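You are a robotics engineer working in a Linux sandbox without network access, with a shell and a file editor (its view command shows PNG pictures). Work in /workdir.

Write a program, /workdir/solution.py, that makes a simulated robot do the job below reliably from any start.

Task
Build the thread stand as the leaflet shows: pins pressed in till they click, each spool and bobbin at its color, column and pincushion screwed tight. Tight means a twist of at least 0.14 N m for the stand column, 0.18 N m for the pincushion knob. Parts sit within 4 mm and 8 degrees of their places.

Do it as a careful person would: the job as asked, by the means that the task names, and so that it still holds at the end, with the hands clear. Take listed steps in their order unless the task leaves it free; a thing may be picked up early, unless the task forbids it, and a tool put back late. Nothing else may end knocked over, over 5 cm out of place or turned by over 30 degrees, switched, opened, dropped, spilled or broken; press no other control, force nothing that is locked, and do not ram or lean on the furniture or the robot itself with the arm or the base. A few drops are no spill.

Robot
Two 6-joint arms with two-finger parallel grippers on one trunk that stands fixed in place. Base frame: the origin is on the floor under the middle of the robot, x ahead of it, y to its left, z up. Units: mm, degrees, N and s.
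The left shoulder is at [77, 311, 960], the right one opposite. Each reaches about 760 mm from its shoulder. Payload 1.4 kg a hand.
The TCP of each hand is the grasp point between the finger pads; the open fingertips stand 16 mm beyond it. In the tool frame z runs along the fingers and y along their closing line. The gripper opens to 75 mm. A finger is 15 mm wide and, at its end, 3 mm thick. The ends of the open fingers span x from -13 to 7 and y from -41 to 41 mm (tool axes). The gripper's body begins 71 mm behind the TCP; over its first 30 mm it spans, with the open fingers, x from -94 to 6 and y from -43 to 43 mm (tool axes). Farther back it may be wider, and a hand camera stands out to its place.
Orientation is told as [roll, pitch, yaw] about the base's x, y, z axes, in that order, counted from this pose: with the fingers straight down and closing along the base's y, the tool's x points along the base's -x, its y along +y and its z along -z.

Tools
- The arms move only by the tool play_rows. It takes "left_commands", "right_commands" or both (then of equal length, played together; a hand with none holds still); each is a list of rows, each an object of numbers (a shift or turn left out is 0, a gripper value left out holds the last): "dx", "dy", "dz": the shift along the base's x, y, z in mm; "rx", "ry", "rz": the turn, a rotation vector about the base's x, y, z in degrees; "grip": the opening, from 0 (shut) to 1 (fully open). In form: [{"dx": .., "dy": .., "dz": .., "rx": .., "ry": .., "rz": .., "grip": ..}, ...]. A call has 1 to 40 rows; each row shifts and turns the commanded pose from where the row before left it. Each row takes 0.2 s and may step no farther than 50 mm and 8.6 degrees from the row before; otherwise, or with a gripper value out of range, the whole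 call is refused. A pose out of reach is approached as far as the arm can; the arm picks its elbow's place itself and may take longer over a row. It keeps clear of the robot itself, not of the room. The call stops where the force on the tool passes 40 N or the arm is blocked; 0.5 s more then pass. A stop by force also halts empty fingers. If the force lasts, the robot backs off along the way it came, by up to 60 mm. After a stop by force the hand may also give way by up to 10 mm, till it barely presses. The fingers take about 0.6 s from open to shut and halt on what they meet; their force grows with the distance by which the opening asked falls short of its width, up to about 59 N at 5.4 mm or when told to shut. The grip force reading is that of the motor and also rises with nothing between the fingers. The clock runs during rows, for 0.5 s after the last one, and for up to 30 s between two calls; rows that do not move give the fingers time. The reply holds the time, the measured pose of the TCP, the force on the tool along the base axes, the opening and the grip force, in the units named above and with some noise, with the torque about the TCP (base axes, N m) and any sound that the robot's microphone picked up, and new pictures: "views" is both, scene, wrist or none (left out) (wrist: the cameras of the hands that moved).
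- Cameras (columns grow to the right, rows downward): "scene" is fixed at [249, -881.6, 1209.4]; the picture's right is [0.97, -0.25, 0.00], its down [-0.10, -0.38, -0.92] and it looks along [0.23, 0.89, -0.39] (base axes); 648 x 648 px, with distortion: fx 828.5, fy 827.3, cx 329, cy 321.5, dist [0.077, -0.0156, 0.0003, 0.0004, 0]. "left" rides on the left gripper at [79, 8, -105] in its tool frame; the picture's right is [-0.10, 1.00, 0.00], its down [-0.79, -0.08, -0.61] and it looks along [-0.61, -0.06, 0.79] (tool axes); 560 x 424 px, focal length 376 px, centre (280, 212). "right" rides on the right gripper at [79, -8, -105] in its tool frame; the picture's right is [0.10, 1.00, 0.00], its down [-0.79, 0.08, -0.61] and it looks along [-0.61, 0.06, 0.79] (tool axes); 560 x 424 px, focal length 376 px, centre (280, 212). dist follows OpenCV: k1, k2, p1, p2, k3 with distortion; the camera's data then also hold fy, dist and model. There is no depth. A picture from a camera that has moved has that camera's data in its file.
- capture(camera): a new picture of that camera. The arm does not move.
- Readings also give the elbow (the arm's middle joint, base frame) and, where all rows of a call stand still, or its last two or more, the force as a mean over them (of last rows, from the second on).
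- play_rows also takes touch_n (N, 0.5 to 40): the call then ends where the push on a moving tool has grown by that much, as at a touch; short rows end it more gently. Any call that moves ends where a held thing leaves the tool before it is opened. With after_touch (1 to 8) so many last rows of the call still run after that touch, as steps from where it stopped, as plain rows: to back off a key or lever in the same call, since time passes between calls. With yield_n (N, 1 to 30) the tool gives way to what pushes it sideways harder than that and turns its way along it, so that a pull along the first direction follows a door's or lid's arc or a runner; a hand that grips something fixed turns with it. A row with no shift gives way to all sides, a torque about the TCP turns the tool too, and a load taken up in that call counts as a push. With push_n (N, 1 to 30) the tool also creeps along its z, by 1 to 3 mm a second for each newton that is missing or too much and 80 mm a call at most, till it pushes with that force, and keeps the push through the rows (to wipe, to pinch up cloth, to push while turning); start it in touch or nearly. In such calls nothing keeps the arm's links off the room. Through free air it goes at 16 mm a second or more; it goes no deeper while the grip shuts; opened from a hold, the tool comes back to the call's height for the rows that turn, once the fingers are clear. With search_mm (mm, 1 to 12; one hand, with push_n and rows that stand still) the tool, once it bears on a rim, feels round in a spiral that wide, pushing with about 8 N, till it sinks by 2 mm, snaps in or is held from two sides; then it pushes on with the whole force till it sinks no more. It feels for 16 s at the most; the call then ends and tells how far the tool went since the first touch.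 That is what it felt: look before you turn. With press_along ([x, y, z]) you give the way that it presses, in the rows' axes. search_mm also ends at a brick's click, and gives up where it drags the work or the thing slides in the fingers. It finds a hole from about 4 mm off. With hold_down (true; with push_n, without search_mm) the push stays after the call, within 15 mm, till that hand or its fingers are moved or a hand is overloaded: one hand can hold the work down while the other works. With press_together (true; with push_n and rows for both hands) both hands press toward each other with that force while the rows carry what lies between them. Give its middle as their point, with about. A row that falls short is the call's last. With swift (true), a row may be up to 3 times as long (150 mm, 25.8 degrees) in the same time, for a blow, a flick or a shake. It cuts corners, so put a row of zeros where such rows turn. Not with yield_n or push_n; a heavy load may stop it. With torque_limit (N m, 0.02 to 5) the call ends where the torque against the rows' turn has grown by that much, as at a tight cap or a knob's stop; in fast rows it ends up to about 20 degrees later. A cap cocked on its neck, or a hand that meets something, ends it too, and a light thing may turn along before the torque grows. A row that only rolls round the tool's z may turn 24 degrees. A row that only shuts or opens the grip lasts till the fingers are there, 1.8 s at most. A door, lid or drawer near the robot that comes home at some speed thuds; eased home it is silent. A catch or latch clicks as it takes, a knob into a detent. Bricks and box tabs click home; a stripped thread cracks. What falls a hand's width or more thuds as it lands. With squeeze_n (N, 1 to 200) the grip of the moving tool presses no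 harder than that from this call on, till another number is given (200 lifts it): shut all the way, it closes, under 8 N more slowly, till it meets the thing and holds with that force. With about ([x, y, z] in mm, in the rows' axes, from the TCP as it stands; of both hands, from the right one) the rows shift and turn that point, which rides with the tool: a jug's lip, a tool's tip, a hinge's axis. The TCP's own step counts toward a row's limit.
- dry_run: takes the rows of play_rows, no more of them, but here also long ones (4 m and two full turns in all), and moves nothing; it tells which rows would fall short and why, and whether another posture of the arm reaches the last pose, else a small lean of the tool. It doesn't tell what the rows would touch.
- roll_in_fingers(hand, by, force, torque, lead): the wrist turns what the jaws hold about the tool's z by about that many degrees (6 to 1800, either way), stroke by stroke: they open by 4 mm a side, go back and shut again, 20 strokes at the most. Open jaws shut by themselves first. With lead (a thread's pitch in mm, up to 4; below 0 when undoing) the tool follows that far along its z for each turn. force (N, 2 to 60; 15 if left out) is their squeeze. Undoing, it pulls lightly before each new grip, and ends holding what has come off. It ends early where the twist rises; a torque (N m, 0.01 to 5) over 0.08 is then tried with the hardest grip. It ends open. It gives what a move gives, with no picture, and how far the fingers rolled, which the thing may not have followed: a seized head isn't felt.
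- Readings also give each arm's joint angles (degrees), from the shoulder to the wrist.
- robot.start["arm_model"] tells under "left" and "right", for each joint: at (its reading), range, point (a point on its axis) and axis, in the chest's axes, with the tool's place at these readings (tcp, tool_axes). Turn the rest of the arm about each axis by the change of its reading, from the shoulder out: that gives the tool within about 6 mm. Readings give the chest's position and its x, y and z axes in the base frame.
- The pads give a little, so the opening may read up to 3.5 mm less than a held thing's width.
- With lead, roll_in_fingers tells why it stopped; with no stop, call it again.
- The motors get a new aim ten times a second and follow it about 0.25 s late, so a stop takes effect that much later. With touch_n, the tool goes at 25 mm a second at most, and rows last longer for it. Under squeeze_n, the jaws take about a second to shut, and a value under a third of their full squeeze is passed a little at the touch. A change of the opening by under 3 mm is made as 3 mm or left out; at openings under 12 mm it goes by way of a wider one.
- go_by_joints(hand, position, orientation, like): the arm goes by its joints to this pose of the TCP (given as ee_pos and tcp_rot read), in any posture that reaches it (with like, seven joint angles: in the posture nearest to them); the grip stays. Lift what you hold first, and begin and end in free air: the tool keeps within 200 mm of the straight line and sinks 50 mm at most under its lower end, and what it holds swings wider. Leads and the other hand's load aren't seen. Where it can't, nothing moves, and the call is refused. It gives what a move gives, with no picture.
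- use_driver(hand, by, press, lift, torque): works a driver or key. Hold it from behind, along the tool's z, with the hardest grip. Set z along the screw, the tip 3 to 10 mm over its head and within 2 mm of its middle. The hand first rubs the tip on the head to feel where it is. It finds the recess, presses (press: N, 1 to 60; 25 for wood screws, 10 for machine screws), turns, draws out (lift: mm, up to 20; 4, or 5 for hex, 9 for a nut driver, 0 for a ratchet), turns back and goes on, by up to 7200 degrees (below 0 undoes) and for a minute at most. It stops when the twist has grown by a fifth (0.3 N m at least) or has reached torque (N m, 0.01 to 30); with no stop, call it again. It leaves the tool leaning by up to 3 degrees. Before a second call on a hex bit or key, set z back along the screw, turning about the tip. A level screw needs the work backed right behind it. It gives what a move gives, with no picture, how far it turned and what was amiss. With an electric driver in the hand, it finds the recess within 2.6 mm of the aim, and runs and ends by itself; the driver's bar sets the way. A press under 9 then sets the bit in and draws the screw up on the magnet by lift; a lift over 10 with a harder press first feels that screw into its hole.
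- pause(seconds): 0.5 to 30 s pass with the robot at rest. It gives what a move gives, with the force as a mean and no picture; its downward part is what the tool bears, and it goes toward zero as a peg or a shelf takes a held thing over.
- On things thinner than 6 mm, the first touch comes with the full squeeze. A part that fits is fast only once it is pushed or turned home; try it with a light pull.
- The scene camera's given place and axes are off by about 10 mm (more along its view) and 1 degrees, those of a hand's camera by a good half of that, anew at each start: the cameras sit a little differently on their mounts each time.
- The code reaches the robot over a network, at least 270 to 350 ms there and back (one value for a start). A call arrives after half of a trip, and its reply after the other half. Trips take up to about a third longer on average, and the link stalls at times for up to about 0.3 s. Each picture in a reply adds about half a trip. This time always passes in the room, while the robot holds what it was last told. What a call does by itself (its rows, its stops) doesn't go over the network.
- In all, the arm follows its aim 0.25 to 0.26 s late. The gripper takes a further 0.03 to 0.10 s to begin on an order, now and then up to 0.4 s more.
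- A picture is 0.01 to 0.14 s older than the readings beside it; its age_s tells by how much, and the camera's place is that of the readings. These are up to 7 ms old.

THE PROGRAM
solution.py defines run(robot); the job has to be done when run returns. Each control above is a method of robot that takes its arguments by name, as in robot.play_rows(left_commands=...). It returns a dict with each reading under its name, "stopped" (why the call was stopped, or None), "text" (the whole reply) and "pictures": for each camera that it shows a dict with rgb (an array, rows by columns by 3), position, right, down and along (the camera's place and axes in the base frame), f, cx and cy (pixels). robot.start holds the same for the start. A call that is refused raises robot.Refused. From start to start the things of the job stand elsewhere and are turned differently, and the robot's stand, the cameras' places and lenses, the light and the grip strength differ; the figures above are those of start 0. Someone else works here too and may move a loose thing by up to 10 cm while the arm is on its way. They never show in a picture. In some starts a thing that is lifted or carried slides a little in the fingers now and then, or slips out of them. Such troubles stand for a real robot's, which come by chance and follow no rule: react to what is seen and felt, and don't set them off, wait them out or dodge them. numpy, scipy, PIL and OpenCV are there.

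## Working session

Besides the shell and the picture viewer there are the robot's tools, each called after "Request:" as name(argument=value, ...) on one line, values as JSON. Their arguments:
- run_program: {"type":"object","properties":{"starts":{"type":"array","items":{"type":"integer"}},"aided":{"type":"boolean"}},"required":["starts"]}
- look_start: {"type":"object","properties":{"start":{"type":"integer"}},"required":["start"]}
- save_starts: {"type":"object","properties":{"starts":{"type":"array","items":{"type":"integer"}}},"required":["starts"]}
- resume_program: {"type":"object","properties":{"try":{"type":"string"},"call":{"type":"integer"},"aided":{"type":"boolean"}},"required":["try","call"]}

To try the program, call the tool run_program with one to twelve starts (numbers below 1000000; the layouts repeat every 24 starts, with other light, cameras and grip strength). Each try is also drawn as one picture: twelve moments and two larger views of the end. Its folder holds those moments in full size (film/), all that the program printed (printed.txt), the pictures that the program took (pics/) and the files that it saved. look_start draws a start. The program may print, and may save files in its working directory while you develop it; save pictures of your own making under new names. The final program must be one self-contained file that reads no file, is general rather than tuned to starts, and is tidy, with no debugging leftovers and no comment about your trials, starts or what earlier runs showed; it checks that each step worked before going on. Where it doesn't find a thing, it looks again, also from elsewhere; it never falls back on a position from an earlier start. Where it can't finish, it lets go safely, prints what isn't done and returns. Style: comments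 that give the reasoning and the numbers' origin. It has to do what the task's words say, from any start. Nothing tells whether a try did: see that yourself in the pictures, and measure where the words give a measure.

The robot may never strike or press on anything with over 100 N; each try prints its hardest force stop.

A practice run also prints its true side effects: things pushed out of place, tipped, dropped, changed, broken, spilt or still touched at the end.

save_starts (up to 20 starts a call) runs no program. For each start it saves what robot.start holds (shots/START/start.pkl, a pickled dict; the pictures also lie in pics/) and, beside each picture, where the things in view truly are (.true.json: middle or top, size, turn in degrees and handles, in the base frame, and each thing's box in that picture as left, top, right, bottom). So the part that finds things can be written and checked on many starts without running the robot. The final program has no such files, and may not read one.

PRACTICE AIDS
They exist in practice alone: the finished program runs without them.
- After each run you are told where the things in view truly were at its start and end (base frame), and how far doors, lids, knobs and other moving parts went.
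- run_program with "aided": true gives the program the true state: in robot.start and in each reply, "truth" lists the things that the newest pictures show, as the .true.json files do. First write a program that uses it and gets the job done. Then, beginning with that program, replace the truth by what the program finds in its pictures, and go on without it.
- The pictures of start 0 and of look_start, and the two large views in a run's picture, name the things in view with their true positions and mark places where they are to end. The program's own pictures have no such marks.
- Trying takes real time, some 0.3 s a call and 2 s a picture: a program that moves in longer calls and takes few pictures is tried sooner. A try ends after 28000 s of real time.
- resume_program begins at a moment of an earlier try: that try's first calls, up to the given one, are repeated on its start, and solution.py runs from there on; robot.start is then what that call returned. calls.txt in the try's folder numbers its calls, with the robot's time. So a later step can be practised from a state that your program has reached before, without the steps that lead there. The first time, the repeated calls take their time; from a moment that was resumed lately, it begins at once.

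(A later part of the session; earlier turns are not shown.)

```bash
cd /workdir; cat src/75_plan.py
```

```text
# ---------------------------------------------------------------------------
# Planning: how to hold a part, where to set it down between, and how to get there
# ---------------------------------------------------------------------------

# For each shape: the heights over its foot at which it can be gripped, with its widths there;
# how far from the TCP toward the fingers' ends that may be; and how much it may lean when
# it is set down (degrees; less than half of what would tip it over).
GRIPS = {COLUMN: ({88: 24.8, 62: 20.6}, (0, 8), 0), PIN: ({61: 5.0, 45: 5.0}, (0,), 0),
         THIMBLE: ({13: 17.0}, (5, 10, 12), 15), DISH: ({10.5: 4.0}, (11,), 0),
         CUSHION: ({26: 43.0}, (3, 9), 8), STUD: ({8: 7.8}, (10, 12), 0)}
GRIPS.update({shape: ({34: 27.0, 25: 27.0}, (0, 7), 13) for shape in SPOOLS.values()})
GRIPS.update({shape: ({7.5: 20.0}, (10, 12), 25) for shape in BOBBINS.values()})
# Open fingers leave this much on each side of a part, or half of it where nothing else will do.
GAP = 7.0
# Ways are weighed so that 1 is a slight drawback. Up to this much, none better is sought.
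HANDY = 3.0
# With the TCP this high, the fingers pass over a spool or the pincushion that has been moved unseen.
OVERHEAD = 835.0


class Grasp:
    """The hand's pose in a part's frame. It leans by `lean`, camera side down."""

    def __init__(self, shape, lean, height, depth, side=0.0, gap=GAP):
        widths = GRIPS[shape][0]
        self.lean, self.width, self.gap = lean, widths.get(height, 0.0), gap
        self.opening = self.width + 2 * gap
        # The fingers widen toward their backs, which have to clear the dish's wall, or the rack behind the thimble.
        self.pad = np.array([-3.0 if shape in (DISH, THIMBLE) else 0.0, 0.0, depth])
        self.R = tool_rotation(0, lean)
        self.p = np.array([0.0, side, height - shape.height / 2]) - self.R @ self.pad
        # A pin tips easily between the very ends of the fingers.
        self.cost = (0.3 if shape is PIN else 0.04) * depth + 0.3 * (height != max(widths))

    def hand(self, thing, rise=0.0):
        return thing.p + thing.R @ self.p + rise * UP, thing.R @ self.R

    def part(self, shape):
        """The part in the tool frame."""
        return Thing(shape, -self.p @ self.R, self.R.T)

    def as_seen(self, held):
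        """This grasp as it has turned out, from the part's pose in the tool frame."""
        grasp = copy.copy(self)
        grasp.p, grasp.R = -held.p @ held.R, held.R.T
        return grasp


@functools.lru_cache(None)
def grasps_of(shape, gap=GAP):
    """All grasps that leave the part itself free. The dish is too wide, so its wall is taken."""
    def depths(lean):
        # A lying pin is so low that only the fingers' lowest corners reach past its middle.
        if shape is PIN and abs(math.sin(lean)) > 0.65:
            return 0, FINGER_APEX[2] - (PIN.radius - 6 * abs(math.cos(lean))) / abs(math.sin(lean))
        return GRIPS[shape][1]

    grasps = [Grasp(shape, lean, *rest, gap) for lean in np.arange(-174, 181, 6) * DEG
              for rest in itertools.product(GRIPS[shape][0], depths(lean), (-37.0, 37.0) if shape is DISH else (0.0,))]
    return [grasp for grasp in grasps if hand_distance((shape.surface - grasp.p) @ grasp.R, grasp.opening).min() > 1]


class Hold:
    """An arm that grips a thing; the thing's frame is spun about its axis to face the hand.
    The hand comes from, and leaves to, `rise` mm straight above."""

    def __init__(self, arm, grasp, thing, rise, cost):
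        self.arm, self.grasp, self.thing, self.rise, self.cost = arm, grasp, thing, rise, cost


class Seat:
    """A part's place on the base: the site, the height of its foot there, and the height
    at which that foot meets the hole or spike that takes it."""

    def __init__(self, shape, site, foot, entry):
        self.shape, self.site, self.foot, self.entry = shape, site, foot, entry

    def part(self):
        """The seated part in the base's frame."""
        middle = self.foot + self.shape.height / 2 - (BASE_TOP - BASE.height / 2)
        return Thing(self.shape, at_height(self.site, middle), np.eye(3))

    def on(self, base):
        return self.part().carried(base.p, base.R)


def strain(q):
    """Grows as joints near the ends of their ranges, where no room is left to correct.
    A nearly stretched elbow runs out of reach long before that."""
    slack = np.minimum(q - JOINT_LOW, JOINT_HIGH - q)
    return (1.5 * (np.maximum(1 - slack / (12 * DEG), 0) ** 2).sum() + 0.15 * q[4] ** 2 + 0.08 * q[5] ** 2
            + 2.5 * max(1 - (q[2] - JOINT_LOW[2]) / (30 * DEG), 0) ** 2)


def aims(arm, target, distances, azimuths, tilts, rolls):
    """For each way to turn the hand (degrees), its (joint angles, eye) that see a target from these distances."""
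    outward = math.atan2(*(target - arm.root)[1::-1])
    # The fingers leave the picture free between 8 and 31 degrees from the tool's z.
    ray = np.array([-math.sin(21 * DEG), 0, math.cos(21 * DEG)])
    for azimuth, tilt, roll in itertools.product(azimuths, tilts, rolls):
        R = tool_rotation(outward + azimuth * DEG, tilt * DEG, roll * DEG)
        eyes = [target - R @ ray * distance for distance in distances]
        yield [(q, eye) for eye in eyes if (q := arm.joints_for(eye - R @ arm.lens()[0], R)) is not None]


class Planner:
    def __init__(self, arms, table):
        self.arms, self.table = arms, table
        # The hand's poses in which a pick has come to nothing.
        self.failed = []

    # -- Holds

    def cost(self, arm, grasp, thing, rise, obstacles):
        """What speaks against a hand's way down to a thing, or None if it cannot be done."""
        p, R = grasp.hand(thing)
        # Fingers may come very near the ground, since touching it does no harm. The body may not,
        # least of all where the fingers have to touch it: 4 degrees of lean lower it by 9 mm.
        corners = p + hand_corners(grasp.opening) @ R.T
        low = min(self.table.headroom(corners[:40]), self.table.headroom(corners[40:]) - (9 if thing.shape is PIN else 4))
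        if low < (-1.5 if thing.shape is PIN else 0):
            return None
        down = arm.joints_for(p, R)
        up = None if down is None else arm.joints_for(p + rise * UP, R)
        if up is None:
            return None
        room = 12.0
        for height in np.linspace(0, rise, int(rise / 25) + 2):
            room = min(room, self.table.elbow_room(p + height * UP, R, grasp.opening, obstacles))
            if room < grasp.gap - 4:
                return None
        # A finger that comes down 3 mm off should not land on the rack or on a board's edge either.
        astray = (corners[:24, None] + [(3, 0, 0), (-3, 0, 0), (0, 3, 0), (0, -3, 0)]).reshape(-1, 3)
        return (max(strain(down), strain(up)) + 4 * (1 - room / 12) ** 2 + 0.6 * max(0, 1 - low / 3)
                + 1.5 * (self.table.headroom(astray) < -2)
                + 3 * sum(norm(p - place) < 20 and norm(turn_of(R @ turned.T)) < 16 * DEG for place, turned in self.failed)
                + self.blindness(arm, p + 0.5 * rise * UP, R, thing.p, obstacles))

    def blindness(self, arm, p, R, target, obstacles):
        """Grows with the share of a target's surroundings that the rack or other things hide from the camera."""
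        points = target + np.array([(0, 0, 0), (0, 0, 18), (9, 0, 9), (-9, 0, 9), (0, 9, 9), (0, -9, 9)])
        eye = p + R @ arm.lens()[0]
        rays = points + (eye - points) * np.linspace(0.04, 0.4, 10)[:, None, None]
        hidden = (rays[..., 2] < self.table.relief[cell_of(rays)]).any(0)
        for thing in obstacles:
            if 30 < apart(thing.p, target) < 170 and thing.shape is not PIN:
                hidden |= thing.covers(points, eye)
        return 3 * hidden.mean()

    def obstacles(self, thing):
        return [other for other in self.table.fitted() + self.table.loose
                if apart(other.p, thing.p) < 330 and (other.shape is not thing.shape or norm(other.p - thing.p) > 1)]

    def hold(self, arm, grasp, thing, rise=None, leans=(0.0,)):
        """The best way for an arm to hold a thing by a grasp, or None.

        With leans, the thing rests on its rim instead, to be set down so.
        """
        obstacles, best = self.obstacles(thing), None
        tilt = angle(thing.axis, UP)
        outward = math.atan2(*(thing.p - arm.root)[1::-1])
        bearing = math.atan2(*thing.axis[1::-1]) if math.sin(tilt) > 0.02 else outward
        frames, spins = [rot_z(bearing) @ rot_y(tilt)], np.arange(-180, 180, 12) * DEG
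        if thing.shape.reversible and tilt > 45 * DEG:
            frames.append(frames[0] @ rot_x(math.pi))
        if math.sin(tilt) > 0.85:
            # The fingers close about level on a lying part.
            spins = spins[abs(np.sin(spins)) < 0.42]
        top = thing.p[2] + thing.shape.rest_height(math.pi - tilt)
        for frame, lean, spin in itertools.product(frames, leans, spins):
            R = frame @ rot_z(spin) @ rot_y(lean)
            if R[2] @ grasp.R[:, 2] > -0.25:
                continue
            spun = Thing(thing.shape, thing.p, R)
            spun.p[2] += thing.shape.rest_height(angle(spun.axis, UP)) - thing.shape.rest_height(tilt)
            # The fingers' ends are 16 mm beyond the TCP, and start 12 mm over the thing.
            height = rise or max(28, top + 28 - grasp.hand(spun)[0][2])
            cost = self.cost(arm, grasp, spun, height, obstacles)
            if cost is not None and (best is None or cost + 3 * abs(lean) < best.cost):
                best = Hold(arm, grasp, spun, height, cost + 3 * abs(lean))
        return best

    def seated(self, arm, grasp, seat):
        """A hold of a part at its seat. The camera best sees both with a lean near 20 degrees;
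        beyond 36 it looks too flatly along the base."""
        if not -13 * DEG < grasp.lean < 70 * DEG:
            return None
        hold = self.hold(arm, grasp, seat.on(self.table.base), rise=seat.entry - seat.foot + 25)
        if hold:
            # The picture ends 8 degrees from the tool's z, so a long part's foot may leave it.
            x, _, z = grasp.part(seat.shape).at(0) - arm.lens()[0]
            hold.cost += max(15 - math.atan2(-x, z) / DEG, 0) ** 2 / 9
            hold.cost += ((grasp.lean / DEG - 20) / 22) ** 2 + (max(grasp.lean / DEG - 36, 0) / 8) ** 2
            # The more the hand leans, the more its soft wrist gives when it presses.
            hold.cost += (seat.shape is PIN) * min(max(grasp.lean / DEG - 24, 0) / 2, 5)
        return hold

    # -- Routes

    def free_places(self, arm, thing, count):
        """Places on bare, level ground that an arm reaches with ease, well off other things."""
        room = np.minimum(room_in(self.table.bare & (self.table.relief == self.table.level)), self.table.inland - 25)
        for other in self.table.things():
            if other is not thing:
                room = np.minimum(room, cells_from(other.p) - (other.shape.size if other.axis[2] < 0.9
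                                                               else other.shape.radius) - 12)
        need = thing.shape.size + 4
        score = np.minimum(room - need, 25) - 0.25 * abs(cells_from(arm.root) - 375) - 0.02 * cells_from(thing.p)
        score[room < need] = -np.inf
        places = []
        while len(places) < count and score.max() > -np.inf:
            cell = np.unravel_index(score.argmax(), score.shape)
            places.append(np.array([MAP_X[cell], MAP_Y[cell], self.table.level[cell]]))
            score[cells_from(places[-1]) < 90] = -np.inf
        return places

    def route(self, thing, seats, detours, gap=GAP):
        """The best way of a thing to one of some seats: its cost and its first move (pick, put, seat), or None.

        If no one grasp serves both ends, the thing is set down between, upright or lying
        another way round, and the seat is None.
        """
        # One move more is worth this much. A pin is hard to pick up once it lies.
        shape, detour = thing.shape, 20 if thing.shape is PIN else 3
        leans = tuple(np.unique(np.array([-1, 0, 1]) * GRIPS[shape][2] * DEG))
        pick = functools.lru_cache(None)(self.hold)
        put = functools.lru_cache(None)(functools.partial(self.hold, leans=leans))
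        seated = functools.lru_cache(None)(self.seated)

        def moves(start, finish, end):
            """The cheapest move from a start to an end, in a list that is empty if there is none."""
            found = [(first.cost + last.cost + grasp.cost, first, last, end)
                     for arm in self.arms if apart(start.p, arm.root) < 720 for grasp in grasps_of(shape, gap)
                     if (first := pick(arm, grasp, start)) and (last := finish(arm, grasp, end))]
            return sorted(found, key=lambda move: move[0])[:1]

        places = [place for arm in self.arms for place in self.free_places(arm, thing, 3)]
        places.sort(key=lambda place: apart(place, thing.p))
        upright = [resting(shape, place, place[2]) for place in places if shape is not PIN]
        tilt = {THIMBLE: 94, CUSHION: 65}.get(shape, 90) * DEG
        lying = [resting(shape, place, place[2], tilt, bearing * DEG) for place in places[:3] if shape is not DISH
                 for bearing in range(0, 180 if shape.reversible else 360, 30)]

        @functools.lru_cache(None)
        def best(start, detours):
            """(cost, pick, put, seat) of the cheapest way found with so many detours at most."""
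            # The hardest of the handy seats comes first, since each part that is fitted is in the way of the next.
            ways = [move for seat in seats for move in moves(start, seated, seat)]
            ways = sorted(ways, key=lambda way: -way[0] if way[0] < HANDY else way[0])[:1]
            for rest in (upright + lying) * (detours > 0):
                if ways and ways[0][0] < (detour + 1.5) * (1 if rest.axis[2] > 0.9 and len(ways) == 1 else 2):
                    break
                for cost, first, last, _ in moves(start, put, rest) if rest is not start else ():
                    if onward := best(rest, detours - 1):
                        ways = sorted(ways + [(cost + detour + onward[0], first, last, None)], key=lambda way: way[0])
            return ways[0] if ways else None

        return next(filter(None, (best(thing, count) for count in detours)), None)

    def plan(self, thing, seats, may_turn):
        """How far to turn the base clockwise first, and the first move of a thing after that."""
        table = self.table
        column = next((part for part in table.fitted() if part.shape is COLUMN and may_turn), None)
        for gap in (GAP, GAP / 2):
            ways = [(way[0], 0.0, *way[1:])] if (way := self.route(thing, seats, (1, 2), gap)) else []
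            # A turn may bring a standing part's seat nearer, or free a part that lies on the base.
            if (way is None or way[0] > HANDY and thing.axis[2] > 0.7) and column and self.stroke(column)[0]:
                detours = (int(way is None and apart(thing.p, table.base.p) < BASE.radius),)
                for by in np.arange(30, 360, 30) * DEG:
                    table.move_base(CENTRE, -by)
                    if other := self.route(thing, seats, detours, gap):
                        ways.append((other[0] + 1.5 + 0.3 * by, by, *other[1:]))
                    table.move_base(CENTRE, by)
                    if other and ways[-1][0] < HANDY:
                        break
            if ways:
                return min(ways, key=lambda way: way[0])[1:]
        raise Trouble(f"there is no way to bring the {thing.shape.name} to its place")

    def stroke(self, thing):
        """The hold that begins the longest clockwise turn of an upright thing, and that angle."""
        obstacles, best, step = self.obstacles(thing), (-np.inf, None, 0.0), 6 * DEG
        for arm, grasp in itertools.product(self.arms[::-1], grasps_of(thing.shape)):
            if not 5 * DEG < grasp.lean < 50 * DEG or grasp.width < 24:
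                continue
            outward, run = math.atan2(*(thing.p - arm.root)[1::-1]), []
            for spin in outward + np.arange(-20, 21) * step:
                spun = Thing(thing.shape, thing.p, rot_z(spin))
                cost = self.cost(arm, grasp, spun, 12, obstacles)
                run = [] if cost is None or cost > 2.2 else run + [cost]
                # A steep hand turns the part with its roll joint, which keeps the axis steadiest.
                sweep = min(len(run) - 1, 22) * step
                worth = sweep - 0.8 * grasp.lean - 0.3 * grasp.cost - 0.2 * np.mean(run[-23:] or [0])
                if sweep > 0 and worth > best[0] and self.cost(arm, grasp, spun, 45, obstacles) is not None:
                    best = (worth, Hold(arm, grasp, spun, 45, -worth), sweep)
        return best[1:]

    def nearer_base(self):
        """The handiest place to which the base can slide straight over bare table."""
        table, base = self.table, self.table.base
        room = room_in(table.relief == TABLE)
        for thing in table.loose:
            room = np.minimum(room, cells_from(thing.p) - thing.shape.size)
        # Both arms work best at about 430 mm; a part 30 mm off the rim leaves room for fingers.
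        cost = (sum(np.maximum(cells_from(arm.root) - 430, 0) ** 2 for arm in self.arms) / 2) ** 0.5
        cost += 0.1 * cells_from(base.p) + np.maximum(BASE.radius + 30 - room, 0)
        cost[(table.inland < BASE.radius + 25) | (room < BASE.radius + 5)] = np.inf
        for index in np.argsort(cost, axis=None)[:4000:3]:
            place = np.array([MAP_X.flat[index], MAP_Y.flat[index], base.p[2]])
            way = np.linspace(base.p, place, 30)
            if cost.flat[index] < np.inf and room[cell_of(way)].min() > min(BASE.radius + 4, room[cell_of(base.p)] - 1):
                return place
        return base.p

    # -- Ways through the air

    def leeway(self, arm, q, opening, held=None):
        """How far the hand and what it holds are from everything, up to 25 mm."""
        p, R = arm.pose_at(q)
        things = self.table.fitted() + self.table.loose
        room = min(self.table.headroom(p + hand_corners(round(opening)) @ R.T),
                   self.table.elbow_room(p, R, opening, things, 25))
        if held is not None:
            held = held.carried(p, R)
            points = held.surface()[::3]
            room = min([room, self.table.headroom(points)]
                       + [thing.distance(points).min() for thing in things
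                          if norm(thing.p - held.p) < thing.shape.size + held.shape.size + 25])
        return room

    def way(self, arm, goal, held=None):
        """A line of joint angles to a goal, raised as far as it takes to pass over things."""
        def raised(q):
            """(lift, joint angles) over an end: by the shoulder, which swings the hand outward, or straight up."""
            steps = [(lift, -lift * DEG * np.eye(6)[1]) for lift in (0, 3, 7, 12, 20, 30)]
            # A degree of the shoulder gives about 8 mm.
            steps += [(lift, np.linalg.solve(jacobian(q), 8 * lift * np.eye(6)[2])) for lift in (8, 16, 28)]
            limits = np.minimum(q, JOINT_LOW), np.maximum(q, JOINT_HIGH)
            return [(lift, np.clip(q + step, *limits)) for lift, step in steps]

        start, best = arm.q, (-np.inf, None)
        ends = [(arm.pose_at(q)[0], self.leeway(arm, q, arm.opening, held)) for q in (start, goal)]
        for first, last in sorted(itertools.product(raised(start), raised(goal)), key=lambda pair: pair[0][0] + pair[1][0]):
            corners = np.array([start, first[1], last[1], goal])
            # A curve like the one that the lagging arm makes of these corners.
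            s = np.linspace(0, 1, int(abs(np.diff(corners, axis=0)).max(1).sum() / (2 * DEG)) + 4)[:, None]
            curve = np.hstack([(1 - s) ** 3, 3 * s * (1 - s) ** 2, 3 * s * s * (1 - s), s ** 3]) @ corners
            slack = np.inf
            for q in curve[1:-1]:
                # Near its ends the way is as tight and as low as they are.
                here = arm.pose_at(q)[0]
                need = min([22] + [room - 2 + 0.2 * norm(here - p) for p, room in ends])
                floor = min([OVERHEAD] + [p[2] - 3 + 0.3 * apart(here, p) for p, _ in ends])
                slack = min(slack, self.leeway(arm, q, arm.opening, held) - need, max(here[2] - floor, -1))
                if slack < best[0]:
                    break
            if slack >= 0:
                return curve
            if slack > best[0]:
                best = (slack, curve)
        if best[0] < -12:
            raise Trouble(f"the {arm.side} arm finds no free way")
        return best[1]

    def viewpoint(self, arm, target, earlier=(), nearest=170):
        """Joint angles for a near, free look at a target, from another side than earlier views."""
        def cost(option):
            q, eye = option
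            sides = [angle(eye - target, view.eye - target) for view in earlier]
            return (norm(eye - target) / 60 + strain(q) + 0.4 * norm(q - arm.q)
                    + 4 * max(0, 1 - min(sides, default=1) / (45 * DEG))
                    + 2 * self.blindness(arm, *arm.pose_at(q), target, self.table.things()))

        def free(option):
            q = option[0]
            return arm.pose_at(q)[0][2] > OVERHEAD and self.leeway(arm, q, arm.opening, arm.held) > 22

        options = [next(filter(free, distances), None)
                   for distances in aims(arm, target, nearest + np.array([0, 20, 40, 70, 120, 190, 270]),
                                         range(-75, 76, 15), (-12, 0, 15, 30, 45), (0,))]
        if not any(options):
            raise Trouble(f"the {arm.side} arm cannot look there")
        return min(filter(None, options), key=cost)[0]
```

```bash
cd /workdir; cat src/50_things.py src/55_shapes.py; cat dev/trace.py; cat dev/y5.py
```

```text
# ---------------------------------------------------------------------------
# The parts: all are turned shapes, so a profile tells what is seen of them
# from any side and how near a point is to them.
# ---------------------------------------------------------------------------

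TABLE, BOARD_TOP, BASE_TOP = 750.0, 758.0, 771.5


class Shape:
    """A profile of (radius, height, material) runs from the axis at the foot round to the
    axis at the top. A material reaches from its corner to the next. The origin is at half height."""

    def __init__(self, name, profile, reversible=False):
        self.name, self.reversible = name, reversible
        corners = np.array([corner[:2] for corner in profile], float)
        self.radius, self.height = corners[:, 0].max(), corners[:, 1].max()
        self.size = math.hypot(self.radius, self.height / 2)
        self.corners = corners - [0, self.height / 2]
        self.materials = [corner[2] for corner in profile]
        self.runs = np.roll(self.corners, -1, axis=0) - self.corners
        self.lengths = np.hypot(*self.runs.T)
        self.runs /= self.lengths[:, None]
        # Points on the surface, about 3 mm apart.
        rings = [corner + run * way for corner, run, length in zip(self.corners[:-1], self.runs, self.lengths)
                 for way in np.arange(0, length, 3)]
        self.surface = np.array([at_height(r * heading(a), z) for r, z in rings
                                 for a in np.linspace(0, 2 * math.pi, int(2 * r) + 1, endpoint=False)])
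        # A table of signed distances in steps of 0.25 mm, to 12 mm outside the part.
        self.origin = np.array([0.0, -self.height / 2 - 12])
        solid = np.zeros((int(4 * self.height) + 97, int(4 * self.radius) + 49), np.uint8)
        cv2.fillPoly(solid, [np.round((self.corners - self.origin) * 4).astype(np.int32)], 1)
        self.distances = (cv2.distanceTransform(1 - solid, cv2.DIST_L2, 5)
                          - cv2.distanceTransform(solid, cv2.DIST_L2, 5)) / 4

    def distance(self, radius, height):
        rows, columns = self.distances.shape
        column, row = radius * 4 + 0.5, (height - self.origin[1]) * 4 + 0.5
        c, r = np.minimum(column, columns - 1), np.clip(row, 0, rows - 1)
        return self.distances[r.astype(int), c.astype(int)] + np.hypot(column - c, row - r) / 4

    def rest_height(self, tilt):
        """How high the origin is when the shape touches the ground with its axis at this tilt."""
        return (self.corners[:, 0] * math.sin(tilt) - self.corners[:, 1] * math.cos(tilt)).max()

    def outline(self, eye, spacing):
        """The edges that an eye sees (both in the part's own frame), about `spacing` mm apart."""
        far, bearing = math.hypot(eye[0], eye[1]) + 1e-6, math.atan2(eye[1], eye[0])
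        outward = self.runs[:, ::-1] * [1, -1]
        # A band faces the eye where gain * cos(angle from the eye's bearing) > level.
        gain = outward[:, 0] * far
        level = outward[:, 0] * self.corners[:, 0] - outward[:, 1] * (eye[2] - self.corners[:, 1])
        found = []
        for i, (r, z) in enumerate(self.corners):
            (dr, dz), (pr, pz) = self.runs[i], self.runs[i - 1]
            here, before = self.materials[i], self.materials[i - 1]
            if abs(level[i]) < abs(gain[i]) and outward[i, 0] > 0 and here:
                count = max(1, round(self.lengths[i] / spacing))
                way = (np.arange(count) + 0.5) * self.lengths[i] / count
                for side in (-1, 1):
                    a = side * math.acos(level[i] / gain[i])
                    found += [(r + dr * s, z + dz * s, a, dr, 0, dz, -dz, 0, dr, here, 0) for s in way]
            if r < 1:
                continue
            bend = pr * dz - pz * dr
            crease = not here & before or abs(bend) > 0.8
            count = int(np.clip(2 * math.pi * r / spacing, 10, 90))
            for a in (np.arange(count) + 0.5) * 2 * math.pi / count:
                facing = gain[i] * math.cos(a) > level[i], gain[i - 1] * math.cos(a) > level[i - 1]
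                if facing[0] and here and (crease if facing[1] else bend > 0):
                    found.append((r, z, a, 0, 1, 0, dr, 0, dz, here, before * facing[1]))
                elif facing[1] and before and (crease if facing[0] else bend > 0):
                    found.append((r, z, a, 0, 1, 0, -pr, 0, -pz, before, 0))
        rows = np.array(found).reshape(-1, 11)
        c, s = np.cos(rows[:, 2] + bearing), np.sin(rows[:, 2] + bearing)
        points = np.c_[rows[:, 0] * c, rows[:, 0] * s, rows[:, 1]]
        tangents, inward = (np.c_[v[:, 0] * c - v[:, 1] * s, v[:, 0] * s + v[:, 1] * c, v[:, 2]]
                            for v in (rows[:, 3:6], rows[:, 6:9]))
        # Drop what the part itself covers.
        rays = eye - points
        rays /= np.linalg.norm(rays, axis=1)[:, None]
        probes = points[:, None] + rays[:, None] * np.geomspace(1, 2 * self.size, 24)[:, None]
        clear = self.distance(np.hypot(probes[..., 0], probes[..., 1]), probes[..., 2]).min(1) > -0.6
        return [a[clear] for a in (points, tangents, inward, rows[:, 9].astype(np.uint16),
                                   rows[:, 10].astype(np.uint16))]


# The base, as the leaflet shows it from above: clockwise from the peg, 60 degrees apart.
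COLOURS = {"red": RED, "yellow": YELLOW, "green": GREEN, "blue": BLUE, "purple": PURPLE}
SITE_CIRCLE, DISC_RADIUS, DISC_RISE = 57.4, 18.4, 0.6
CENTRE = np.zeros(3)
SITES = {name: SITE_CIRCLE * heading(-60 * DEG * i) for i, name in enumerate(["peg", *COLOURS])}


class BaseShape(Shape):
    """The base adds the rims of its coloured discs, which tell how it is turned, and the
    parts that stand on it. These are upright things in its own frame."""

    def __init__(self, parts=()):
        super().__init__("base", [(0, 0, 0), (82, 0.6, WOOD), (82, 20, WOOD), (0, 20, 0)])
        self.parts = list(parts)

    def outline(self, eye, spacing):
        pieces = [(None, super().outline(eye, 1.5 * spacing))]
        count = int(np.clip(2 * math.pi * DISC_RADIUS / spacing, 16, 48))
        out = np.array([heading(a) for a in np.arange(count) * 2 * math.pi / count])
        for name, colour in COLOURS.items():
            middle = at_height(SITES[name], self.height / 2 + DISC_RISE)
            pieces.append((None, [middle + DISC_RADIUS * out, np.cross(UP, out), -out,
                                  np.full(count, colour, np.uint16), np.full(count, WOOD, np.uint16)]))
        for part in self.parts:
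            points, tangents, inward, inner, outer = part.shape.outline(eye - part.p, spacing)
            # Parts that are only slipped on have a millimetre of play.
            play = 0 if part.shape in (STUD, PEG, COLUMN, PIN) else ROUGH
            pieces.append((part, [part.p + points, tangents, inward, inner | play, outer]))
        columns = [np.concatenate(column) for column in zip(*(piece for _, piece in pieces))]
        owners = np.concatenate([np.full(len(piece[0]), id(owner)) for owner, piece in pieces])
        clear = (owners == id(None)) | (columns[0][:, 2] > self.height / 2 - 0.5)
        for part in self.parts:
            clear &= (owners == id(part)) | ~part.covers(columns[0], eye)
        return [column[clear] for column in columns]


class Thing:
    """A shape at a pose; its axis points from its foot to its top."""

    def __init__(self, shape, p, R):
        self.shape, self.p, self.R = shape, np.array(p, float), R
        self.support = self.evidence = self.in_sight = 0.0

    @property
    def axis(self):
        return self.R[:, 2]

    def at(self, height):
        """The point on the axis that far above the foot."""
        return self.p + self.axis * (height - self.shape.height / 2)

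    def carried(self, p, R):
        """The thing after its frame has been put at a pose."""
        return Thing(self.shape, p + R @ self.p, R @ self.R)

    def relative(self, p, R):
        """The thing in the frame of a pose."""
        thing = copy.copy(self)
        thing.p, thing.R = (self.p - p) @ R, R.T @ self.R
        return thing

    def surface(self):
        return self.p + self.shape.surface @ self.R.T

    def distance(self, points):
        offset = points - self.p
        height = offset @ self.axis
        return self.shape.distance(np.sqrt(np.maximum((offset ** 2).sum(-1) - height ** 2, 0)), height)

    def outline(self, view, others=()):
        spacing = max(4 * norm(view.eye - self.p) / view.f, self.shape.size / 18)
        points, tangents, inward, inner, outer = self.shape.outline((view.eye - self.p) @ self.R, spacing)
        points = self.p + points @ self.R.T
        clear = np.ones(len(points), bool)
        for other in others:
            if norm(other.p - self.p) > 1 or other.shape is not self.shape:
                clear &= ~other.covers(points, view.eye)
        return points[clear], tangents[clear] @ self.R.T, inward[clear] @ self.R.T, inner[clear], outer[clear]

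    def covers(self, points, eye):
        """Which points the cylinder round this thing hides from an eye. The dish is open at the top."""
        start, ray = (eye - self.p) @ self.R, (points - eye) @ self.R
        a = (ray[:, :2] ** 2).sum(1) + 1e-9
        middle = -ray[:, :2] @ start[:2] / a
        spread = middle ** 2 - (start[:2] @ start[:2] - self.shape.radius ** 2) / a
        half = np.sqrt(np.maximum(spread, 0))
        ends = (np.array([[-0.5], [0.5]]) * self.shape.height - start[2]) / (ray[:, 2] + 1e-9)
        enter, leave = np.maximum(middle - half, ends.min(0)), np.minimum(middle + half, ends.max(0))
        covered = (spread > 0) & (enter < np.minimum(leave, 0.985)) & (leave > 0)
        return covered & ((leave < 1) | (ends.min(0) < middle - half)) if self.shape is DISH else covered


def search(guess, views, spans, frame=np.eye(3), others=()):
    """Try a guessed thing at all places up to `spans` mm along the first two axes of frame.

    Returns it at the best one, with the agreement summed over its outline as evidence.
    """
    step = max(1.7 * min(norm(view.eye - guess.p) / view.f for view in views), max(spans) / 22)
    a, b = (grid.ravel() for grid in np.meshgrid(*[np.arange(-int(s / step), int(s / step) + 1) for s in spans]))
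    places = guess.p + step * (np.outer(a, frame[:, 0]) + np.outer(b, frame[:, 1]))
    total = np.zeros(len(places))
    for view in views:
        outline = guess.outline(view, others)
        skip = len(outline[0]) // 90 + 1
        shifts = view.project(places) - view.project(guess.p)
        total += skip * view.match([column[::skip] for column in outline], shifts).sum(0)
    best = (total - 0.1 * abs(total.max()) * (a * a + b * b) * (step / max(spans)) ** 2).argmax()
    thing = Thing(guess.shape, places[best], guess.R)
    thing.evidence = total[best]
    return thing


def fit(guess, views, shifts, turns, reaches=(4, 3, 2), frame=np.eye(3), others=(), pivot=None, start=None):
    """Move a guessed thing onto its edges in the pictures, and return it as a new one.

    shifts (mm) and turns (degrees) say how far off the guess may be along and about the
    axes of frame, at the point pivot. The thing is placed as the last picture shows it; the
    other cameras may be a millimetre off. The result's evidence is the number of its
    outline's points that lie on edges, and its support their share.
    """
    thing = Thing(guess.shape, (start or guess).p, (start or guess).R)
    views, offsets = [copy.copy(view) for view in views], np.zeros(3 * len(views) - 3)
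    prior = np.eye(6 + len(offsets))
    prior[:3, :3] = frame.T / np.array(shifts, float)[:, None]
    prior[3:6, 3:6] = frame.T / (np.array(turns, float)[:, None] * DEG)
    lever = np.zeros(3) if pivot is None else (pivot - guess.p) @ guess.R
    for reach in reaches:
        anchor = thing.p + thing.R @ lever
        slopes, misses, sures, weights, in_sight = [np.zeros((0, len(prior)))], [[]], [[]], [[]], 0
        for index, view in enumerate(views):
            outline = thing.outline(view, others)
            if len(outline[0]) == 0:
                continue
            rough = 1 + (outline[3] >= ROUGH) * 0.8 * view.f / norm(view.eye - thing.p)
            seen, sure, normals, pixels = view.edges(outline, max(reach, round(rough.max())))
            in_sight += seen.sum()
            points, sure, normals, pixels, rough = (a[sure > 0] for a in (outline[0], sure, normals, pixels, rough))
            # How each point's pixel moves along its normal as the point moves.
            local = (points - view.eye) @ view.axes
            slope = np.c_[normals, -(normals * local[:, :2]).sum(1) / local[:, 2]] * (view.f / local[:, 2:])
            slope = slope @ view.axes.T / rough[:, None]
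            slopes.append(np.c_[slope, np.cross(points - anchor, slope), np.kron(np.eye(len(views))[index, :-1], slope)])
            misses.append(((pixels - view.project(points)) * normals).sum(1) / rough)
            sures.append(sure)
            # Errors within a picture are related: it counts as 20 points of 0.4 pixels at most.
            weights.append(sure * min(1, 20 / max(sure.sum(), 1)) / 0.4 ** 2)
        slopes, misses, sures, weights = (np.concatenate(a) for a in (slopes, misses, sures, weights))
        drift = prior @ np.r_[anchor - guess.p - guess.R @ lever, turn_of(thing.R @ guess.R.T), offsets]
        left = misses
        for scale in (reach, reach / 2, reach / 3, reach / 3):
            weighted = slopes.T * (weights / (1 + (left / scale) ** 2) ** 2)
            step = np.linalg.solve(weighted @ slopes + prior.T @ prior, weighted @ misses - prior.T @ drift)
            left = misses - slopes @ step
        thing.R = turn(step[3:6]) @ thing.R
        thing.p = anchor + step[:3] - thing.R @ lever
        offsets += step[6:]
        for view, shift in zip(views, step[6:].reshape(-1, 3)):
            view.eye = view.eye - shift
        thing.evidence = float(sures @ np.exp(-(left / 1.2) ** 2))
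        # A handful of points prove nothing, however well they fit.
        thing.support, thing.in_sight = thing.evidence / max(in_sight, 12), in_sight
        if thing.evidence < 3:
            break
    return thing


def mirrored(lower_half, height):
    """The whole profile of a part that is alike at both ends."""
    materials = [corner[2] for corner in lower_half]
    upper = zip(lower_half[::-1], materials[-2::-1] + [0])
    return lower_half + [(r, height - z, material) for (r, z, _), material in upper]


# The profiles are measured from close pictures. Bores count as dark spots.
METAL = GREY_SPOT | DARK
BASE = BaseShape()
STUD = Shape("base stud", [(0, 0, 0), (3.9, 0, BRASS), (3.9, 12, BRASS), (2.9, 13, BRASS), (0, 13, 0)])
PEG = Shape("peg", [(0, 0, 0), (5.5, 0, WOOD), (5.5, 12, WOOD), (3.5, 14, WOOD), (0, 14, 0)])
COLUMN = Shape("column", [(0, 0, DARK), (4.2, 0, WOOD), (12.4, 0, WOOD), (12.4, 12.7, WOOD), (10.3, 21.6, WOOD),
                          (10.3, 81, WOOD), (12.4, 89.6, WOOD), (12.4, 94.8, WOOD), (2.9, 94.8, BRASS),
                          (2.9, 107.8, BRASS), (1.7, 109, BRASS), (0, 109, 0)])
# A pin's end mirrors the colour of the disc that it nears.
GLOSS = BRASS | WOOD | DARK | RED | YELLOW | GREEN
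PIN = Shape("pin", mirrored([(0, 0, GLOSS), (1.7, 0, GLOSS), (2.5, 0.8, GLOSS), (2.5, 12, BRASS)], 75), reversible=True)
SPOOLS = {name: Shape(name + " spool", mirrored(
    [(0, 0, DARK), (3.3, 0, PALE), (5, 0, colour), (11.4, 0, PALE), (13.5, 0, PALE), (13.5, 3.2, PALE),
     (12.8, 3.2, colour)], 45), reversible=True) for name, colour in COLOURS.items()}
BOBBINS = {name: Shape(name + " bobbin", mirrored(
    [(0, 0, DARK), (3, 0, colour), (10, 0, colour), (10, 0.8, colour), (9.15, 0.8, colour)], 11.6),
    reversible=True) for name, colour in COLOURS.items()}
# The thimble's side mirrors whatever it stands on.
MIRROR = METAL | PALE | BOARD | WOOD
THIMBLE = Shape("thimble", [(0, 0, DARK), (7, 0, MIRROR), (8.9, 0, MIRROR), (7.8, 19, MIRROR),
                            (6.9, 22, METAL | PALE), (0, 22, 0)])
DISH_FLOOR = 3.4
DISH = Shape("dish", [(0, 0, 0), (3.4, 0, TEAL), (37.5, 0, TEAL), (39.1, 14.5, TEAL), (35.5, 14.5, TEAL),
                      (35.1, DISH_FLOOR, TEAL), (3.4, DISH_FLOOR, 0), (0, DISH_FLOOR, 0)])
CLOTH = PINK | ROUGH
CUSHION = Shape("pincushion", [(0, 0, DARK), (3.2, 0, WOOD), (11.8, 0, WOOD), (11.8, 13.5, WOOD),
                               (20.8, 19, WOOD | BOARD), (20.8, 30.5, CLOTH)]
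                + [(22 * math.cos(a), 36.2 + 14.3 * math.sin(a), CLOTH) for a in np.arange(0, 91, 15) * DEG])
import sys,pickle,time,traceback
np.set_printoptions(precision=1,suppress=True,linewidth=200)
class Spy:
    def __init__(s,robot): s.r=robot; s.calls=0; s.pics=0; s.t=robot.start['time_s']; s.start=robot.start; s.Refused=robot.Refused; s.truth={}
    def __getattr__(s,n):
        f=getattr(s.r,n)
        def g(**k):
            r=f(**k); s.calls+=1; s.t=r['time_s']
            if r['pictures']:
                s.pics+=1
                for p in r['pictures'].values(): p['n']=s.pics
            if r['stopped']: say('STOP',r['stopped'])
            if r.get('heard'): say('heard',r['heard'])
            return r
        return g
SPY=None; REC=None
def say(*a): print('%4.0f c%d p%d'%(SPY.t,SPY.calls,SPY.pics),*a)
def rec(*a): pickle.dump(a,REC); REC.flush()
def pack(t): return None if t is None else (t.shape.name,t.p,t.R,[(x.shape.name,x.p) for x in getattr(t.shape,'parts',[])],t.support,t.evidence)
_vi=View.__init__
def _view_init(self,arm,picture):
    _vi(self,arm,picture); self.n=picture.get('n',0); self.truth=arm.reply.get('truth')
    rec('view',self.n,dict(side=arm.side,motors=arm.motors,command=arm.command,opening=arm.opening,errors=arm.errors,t=SPY.t,truth=self.truth,white=arm.white,held=pack(arm.held),pic={k:picture[k] for k in('f','cx','cy')}))
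View.__init__=_view_init
def wrap_(cls,name,after=None,before=None):
    f=getattr(cls,name)
    def g(self,*a,**k):
        c0=time.process_time(); b=before(self,*a,**k) if before else None
        try: r=f(self,*a,**k)
        except Trouble as e: say('!',name,e); raise
        if after: after(self,r,b,time.process_time()-c0,*a,**k)
        return r
    setattr(cls,name,g)
def tl(t): return '%s %s t%.0f s%.2f e%.0f'%(t.shape.name,t.p,angle(t.axis,UP)/DEG,t.support,t.evidence)
TN={'spool':'embroidery spool','bobbin':'bobbin','dish':'notions dish','thimble':'thimble','pin':'spool pin','column':'stand column','pincushion':'pincushion knob'}
def _base(s,r,b,c,view):
    rec('fit',view.n,'base',pack(r)); say('  base',r.p,'d',r.p-b.p,'yaw%+.1f'%(turn_of(r.R@b.R.T)[2]/DEG),'s%.2f e%.0f'%(r.support,r.evidence))
wrap_(Eyes,'sight_base',_base,lambda s,v:s.table.base)
def _held(s,r,b,c,view,*a,**k):
    t=r.carried(*view.tool); t.support,t.evidence=r.support,r.evidence; rec('fit',view.n,'held',pack(t)); say('  held d',r.p-b.p,'turn',turn_of(swing(b.axis,r.axis))/DEG,'s%.2f e%.0f'%(r.support,r.evidence),'SLID' if s.gripped is not b else '','w',view.arm.opening)
wrap_(Hands,'sight_held',_held,lambda s,v,*a,**k:s.gripped)
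def _insp(s,r,b,c,guess):
    say('inspect',guess.shape.name,guess.p,'->',tl(r[0]) if r[0] else None,'cpu%.0f'%c)
    for v in r[1]: rec('fit',v.n,'inspect',pack(r[0] or guess))
wrap_(Eyes,'inspect',_insp)
def _refit(s,r,b,c,thing,views):
    if sys._getframe(2).f_code.co_name=='reach': rec('fit',views[-1].n,'reach%d'%len(views),pack(r)); say('  refit',len(views),'d',r.p-thing.p,'s%.2f e%.0f'%(r.support,r.evidence))
wrap_(Eyes,'refit',_refit)
def hl(h): return '%s lean%.0f d%.0f az%.0f c%.1f'%(h.arm.side,h.grasp.lean/DEG,h.grasp.pad[2],math.atan2(*-h.grasp.hand(h.thing)[1][1::-1,0])/DEG,h.cost)
wrap_(Planner,'plan',lambda s,r,b,c,*a:say('route','TURN%.0f'%(r[0]/DEG) if r[0] else '',hl(r[1]),'->',hl(r[2]),r[2].thing.p,'t%.0f'%(angle(r[2].thing.axis,UP)/DEG),'SEAT' if r[3] else 'REST','gap',r[1].grasp.gap,'cpu%.0f'%c))
wrap_(Builder,'turn_base',lambda s,r,b,c,by:say('turned %.0f'%(by/DEG)))
wrap_(Arm,'settle',lambda s,r,b,c,*a,**k:k.get('tries')!=0 and say('  settle %.1f in %d'%(r,SPY.calls-b)),lambda *a,**k:SPY.calls)
def ft(a): return 'F %s'%np.array(a.reply[a.side+'_contact_force'])
wrap_(Arm,'sink',lambda s,r,b,c,way,force:say('  sink %.1f:'%way,s.pose()[0]-b[0],'in',SPY.calls-b[1],ft(s)),lambda s,*a:(s.pose()[0],SPY.calls))
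wrap_(Hands,'close',lambda s,r,b,c,arm,g,sh:say('  close',arm.opening,arm.reply[arm.side+'_grasp_force']))
wrap_(Hands,'put',lambda s,r,b,c,h:say('put',tl(s.table.loose[-1])))
wrap_(Builder,'insert',lambda s,r,b,c,h,seat:say('inserted',seat.shape.name))
def tru(arm):
    if not arm.held or not arm.reply.get('truth'): return ''
    t=arm.held.carried(*arm.pose()); L=[x for x in arm.reply['truth'] if x['name']==TN[t.shape.name.split()[-1]] and norm(x['centre']-t.p)<25]
    return 'bel %.1f true %s t%s'%(t.at(0)[2],L[0]['foot_top_z'][0],L[0]['tilt']) if L else ''
wrap_(Builder,'sink_and_aim',lambda s,r,b,c,arm,seat,*a:say('  depth %.1f'%s.depth(arm,seat,*r),tru(arm)))
wrap_(Builder,'bearing_aim',lambda s,r,b,c,arm,seat,*a:say('  bears',arm.held.shape.name,'%.1f'%b),lambda s,*a:s.depth(*a))
wrap_(Builder,'lower',lambda s,r,b,c,arm,seat,*a:say('  lowered',r,'%.1f'%s.depth(arm,seat,*a),tru(arm)))
wrap_(Builder,'check',lambda s,r,b,c,seat,*a:say('checked',seat.shape.name,'%.1f'%r,'looks',SPY.pics-b),lambda *a:SPY.pics)
wrap_(Builder,'slide_base',lambda s,r,b,c,h,shift:say('slid base',hl(h),shift))
wrap_(Builder,'lift_off',lambda s,r,b,c,*a:say('lifted off'))
wrap_(Builder,'press_top',lambda s,r,b,c,*a:say('pressed top'))
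def _sent(s,r,b,c,*a,**k):
    rec('send',SPY.calls,SPY.t,s.side,s.command,s.motors,s.lead.copy(),s.reply[s.side+'_contact_force'],s.reply[s.side+'_torque'],sys._getframe(2).f_code.co_name)
    if sys._getframe(3).f_code.co_name=='press':
        L=sys._getframe(3).f_locals; h,t=s.pose(); say('    push',L['force'],h+t@L['point']-L['p']-L['R']@L['point'],turn_of(t@L['R'].T)/DEG,ft(s))
wrap_(Arm,'send',_sent)
wrap_(Builder,'press',lambda s,r,b,c,arm,*a,**k:say('press',arm.clicked,SPY.calls-b,ft(arm)),lambda *a,**k:SPY.calls)
wrap_(Builder,'off_seat',lambda s,r,b,c,seat,v:say('height',seat.shape.name,*([None] if r is None else ['s%.2f'%r.support,'t%.0f'%(angle(r.axis,UP)/DEG),'%.1f'%r.p[2]])))
wrap_(Builder,'swing_round',lambda s,r,b,c,arm,pose,ax,an,push=0,**k:push and say('  swing %.0f push %d twist %.2f'%(an[-1]/DEG,push,r),ft(arm)))
wrap_(Planner,'stroke',lambda s,r,b,c,*a:sys._getframe(2).f_code.co_name!='plan' and say('stroke',r[0] and hl(r[0]),'%.0f'%(r[1]/DEG)))
def _surv(s,r,b,c):
    say('survey cpu%.0f'%c,'base',s.table.base.p,'front',MAP_X[s.table.top].min(),'; '.join('%s %s t%.0f s%.2f'%(t.shape.name,t.p[:2].astype(int),angle(t.axis,UP)/DEG,t.support) for t in s.table.loose if t.support<.5 or angle(t.axis,UP)>.2))
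wrap_(Eyes,'survey',_surv)
wrap_(Calibration,'solve',lambda s,r,b,c:say('calib %.2f'%r,len(s.sightings)))
SEATS=[x for seats in STEPS for x in seats]
def state(s,*a):
    say('=====',*[x[0].shape.name for x in a]); tb=s.table
    rec('state',SPY.calls,dict(mounted=[SEATS.index(x) for x in s.mounted],done=[SEATS.index(x) for x in s.done],arms=[(a.errors,a.command,a.lead,a.white) for a in s.arms],base=pack(tb.base),loose=[pack(t) for t in tb.loose]))
    pickle.dump({k:v for k,v in tb.__dict__.items() if k not in('base','loose')},open('maps.pkl','wb'))
wrap_(Builder,'advance',None,state); wrap_(Builder,'audit',None,state)
def records(d):
    f=open(f'/workdir/runs/{d}/rec.pkl','rb'); o=[]
    while True:
        try: o.append(pickle.load(f))
        except EOFError: return o
ALLSHAPES={s.name:s for s in [STUD,PEG,COLUMN,PIN,THIMBLE,DISH,CUSHION,*SPOOLS.values(),*BOBBINS.values()]}
def unpack(k):
    t=Thing(BaseShape([Thing(ALLSHAPES[n],p,np.eye(3)) for n,p in k[3]]) if k[0]=='base' else ALLSHAPES[k[0]],k[1],k[2]); t.support,t.evidence=k[4:]; return t
def resumed(robot,d,call):
    S=[r[2] for r in records(d) if r[0]=='state' and r[1]==call][-1]; b=Builder(robot)
    for a,v in zip(b.arms,S['arms']): a.errors,a.command,a.lead,a.white=v
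    tb=b.table=Table.__new__(Table); tb.__dict__.update(pickle.load(open(f'/workdir/runs/{d}/maps.pkl','rb')))
    tb.base,tb.loose=unpack(S['base']),[unpack(k) for k in S['loose']]; b.planner=Planner(b.arms,tb)
    b.mounted={SEATS[i]:p for i,p in zip(S['mounted'],tb.base.shape.parts[2:])}; b.done={SEATS[i] for i in S['done']}; b.handy=tb.base.p.copy() if b.mounted else None; return b
def onward(b,steps,limit=3600,tries=3):
    """build, going on past failed steps"""
    for seats in steps:
        sh=seats[0].shape; site=seats[0].site
        if SPY.t>limit: return
        if sh not in(PIN,COLUMN,THIMBLE) and not any(x.shape in(PIN,COLUMN) and apart(x.site,site)<1 for x in b.done): continue
        if 'bobbin' in sh.name and not any('spool' in x.shape.name and apart(x.site,site)<1 for x in b.done): continue
        try:
            for _ in range(4*len(seats)):
                if free:=[x for x in seats if x not in b.done]: b.persist(b.advance,free,tries=tries)
        except Trouble: say('GAVE UP',sh.name)
def dev(f):
    def run(robot):
        global SPY,REC
        SPY=Spy(robot); REC=open('rec.pkl','wb'); sys.stdout=open('out.txt','w',buffering=1); t0=time.time()
        try: f(SPY)
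        except Exception: traceback.print_exc(file=sys.stdout)
        finally: say('END real %.0f cpu %.0f'%(time.time()-t0,time.process_time())); sys.stdout=sys.__stdout__
    return run
run=dev(run)
def show(b,arm,tag):
    arm.send([arm.command],views="wrist"); arm.view()
    say('TRUTH',tag,[(x['centre'],x['tilt']) for x in arm.reply['truth'] if x['name']=='spool pin' and apart(np.array(x['centre']),np.array([417,47,0]))<25],arm.clicked)
@dev
def run(robot):
    b=resumed(robot,'040_start149',437)
    hold,seat=b.fetch([x for x in STEPS[1] if x not in b.done])
    v=b.mount(hold,seat); show(b,hold.arm,'mounted')
    if seat in b.done: return
    holds=[b.planner.seated(arm,g,seat) for arm in b.arms for g in grasps_of(PIN) if not g.pad[2]]
    hold=min(filter(None,holds),key=lambda h:h.cost+h.grasp.cost); arm,g=hold.arm,hold.grasp; b.grasp=g; say(hl(hold))
    arm.grip(g.opening); view=b.go(arm,arm.joints_for(*g.hand(hold.thing,hold.rise)))
    p,R=g.hand(Thing(PIN,seat.on(b.sight_base(view)).p,hold.thing.R))
    arm.line(p+4*UP,R,25); arm.settle(p+4*UP,R,1.4,g.pad,tries=6); b.close(arm,g,PIN); show(b,arm,'gripped')
    foot=g.part(PIN).at(0)
    b.press(arm,p,R,foot,24); show(b,arm,'pressed')
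    if not arm.clicked:
        arm.rise(5); show(b,arm,'risen'); b.press(arm,p,R,foot,24); show(b,arm,'pressed 2')
    if not arm.clicked:
        arm.rise(12); show(b,arm,'risen'); arm.sink(14,3.5); show(b,arm,'sunk'); b.press(arm,p,R,foot,24); show(b,arm,'pressed 3')
    b.let_go(arm,40); show(b,arm,'end')
```

```bash
cd /workdir; grep -n "def merit" -A6 src/*.py; cat dev/t24.py | head -60; ls runs | tail -16; cat dev/ov.py | head -50
```

```text
src/70_table.py:71:def merit(thing):
src/70_table.py-72-    """Edges found speak for a fit, and those that should be there but are not against it."""
src/70_table.py-73-    return thing.evidence - 0.3 * thing.in_sight
src/70_table.py-74-
src/70_table.py-75-
src/70_table.py-76-def least_support(thing):
src/70_table.py-77-    """How much of a thing's outline close pictures have to show. Any straight edge is half of a lying pin's."""
from ov import *
import re,sys
rows=[]
for d in sys.argv[1:]:
    r=Run(d); L=open(f'../runs/{r.d}/out.txt').read().split('\n'); cur=None; ref=None
    for i,l in enumerate(L):
        if '=====' in l: cur=l.split('=====')[1].strip(); ref=None
        m=re.match(r'\s*\d+ c(\d+) p(\d+)   depth (\S+) ?(bel \S+ true (\S+))?',l)
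        if m and cur=='pin':
            n=int(m[2]); v=r.V[n]; a=r.arms[v['side']]; a.motors,a.command,a.errors=v['motors'],v['command'],v['errors']
            p,R=a.pose(); lead=(a.command-a.motors)[1]/DEG
            if ref is None:
                held=r.fits(n)['held'].relative(p,R); foot=held.at(0); ref=(p+R@foot)[2]; l0=lead; continue
            nxt=' '.join(L[i+1:i+12]); nxt=nxt.split('settle')[0]
            res='snap' if 'snap' in nxt else 'noclick' if 'press False' in nxt else '-'
            rows.append((d[-9:],n,float(m[3]),ref-(p+R@foot)[2],lead-l0,m[5] and 772-float(m[5]),res))
for x in sorted(rows,key=lambda x:x[3]): print('%s p%d pic %.1f kin %.1f dlead %.1f true %s %s'%x)
038_start129
038_start98
039_start118
040_start131
040_start132
040_start133
040_start134
040_start135
040_start140
040_start142
040_start144
040_start147
040_start149
040_start150
040_start151
041_start149
"""ov.py run 'ids' [cols size crop_mm]: logged views with the fits that were made in them"""
from off import *
def records(d):
    f=open(f'/workdir/runs/{d}/rec.pkl','rb'); o=[]
    while True:
        try: o.append(pickle.load(f))
        except EOFError: return o
ALLSHAPES={s.name:s for s in [STUD,PEG,COLUMN,PIN,THIMBLE,DISH,CUSHION,*SPOOLS.values(),*BOBBINS.values()]}
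def unpack(k):
    if k is None: return None
    t=Thing(BaseShape([Thing(ALLSHAPES[n],p,np.eye(3)) for n,p in k[3]]) if k[0]=='base' else ALLSHAPES[k[0]],k[1],k[2]); t.support,t.evidence=k[4:]; return t
class Run:
    def __init__(s,d):
        s.d=glob.glob(f'/workdir/runs/{d}')[0].split('/')[-1]; s.R=records(s.d); s.files=sorted(glob.glob(f'/workdir/runs/{s.d}/pics/*.png'),key=lambda f:int(f.split('/')[-1].split('_')[0]))[3:]
        s.V={r[1]:r[2] for r in s.R if r[0]=='view'}
        class Rb: start=pickle.load(open('/workdir/shots/0/start.pkl','rb'))
        s.arms={h:Arm(Rb,h) for h in('left','right')}
        for v in s.V.values(): s.arms[v['side']].errors=v['errors']
    def view(s,n):
        v=s.V[n]; a=s.arms[v['side']]; a.motors,a.command,a.opening,a.white=v['motors'],v['command'],v['opening'],v['white']; a.held=unpack(v['held'])
        w=View(a,dict(v['pic'],rgb=cv2.imread(s.files[n-1])[...,::-1].copy())); w.n=n; w.t=v['t']; w.truth=v['truth']; w.held=a.held; return w
    def fits(s,n): return {r[2]:unpack(r[3]) for r in s.R if r[0]=='fit' and r[1]==n}
    def table(s,call=None):
        S=[r[2] for r in s.R if r[0]=='state' and (call is None or r[1]<=call)][-1]; tb=Table.__new__(Table); tb.__dict__.update(pickle.load(open(f'/workdir/runs/{s.d}/maps.pkl','rb')))
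        tb.inland=room_in(tb.top); tb.base,tb.loose=unpack(S['base']),[unpack(k) for k in S['loose']]; return tb
    def pic(s,n,size=400,crop=None):
        if n not in s.V: return cv2.resize(cv2.imread(s.files[n-1])[::-1,::-1,::-1],(size,size*424//560),interpolation=cv2.INTER_AREA)
        w=s.view(n); F=s.fits(n); T=list(F.values()); main=[t for k,t in F.items() if k!='base']
        c=(main[0].p if main else w.tool[0],crop) if crop else None
        if crop and 'held' in F: c=(F['held'].at(5),crop)
        im=draw(w,T,crop=c,size=size,others=main)[::-1,::-1].copy()
        if not crop: im=cv2.resize(im,(size,size*424//560),interpolation=cv2.INTER_AREA)
        cv2.putText(im,f"{s.d[:3]}/{s.d.split('start')[1]} p{n} t{w.t:.0f}",(4,16),0,.5,(255,0,255),1); return im
if __name__=='__main__':
    A=sys.argv[1:]+[None]*3; r=Run(A[0]); grid([r.pic(n,int(A[3] or 400),A[4] and float(A[4])) for n in eval(A[1])],int(A[2] or 4))
```

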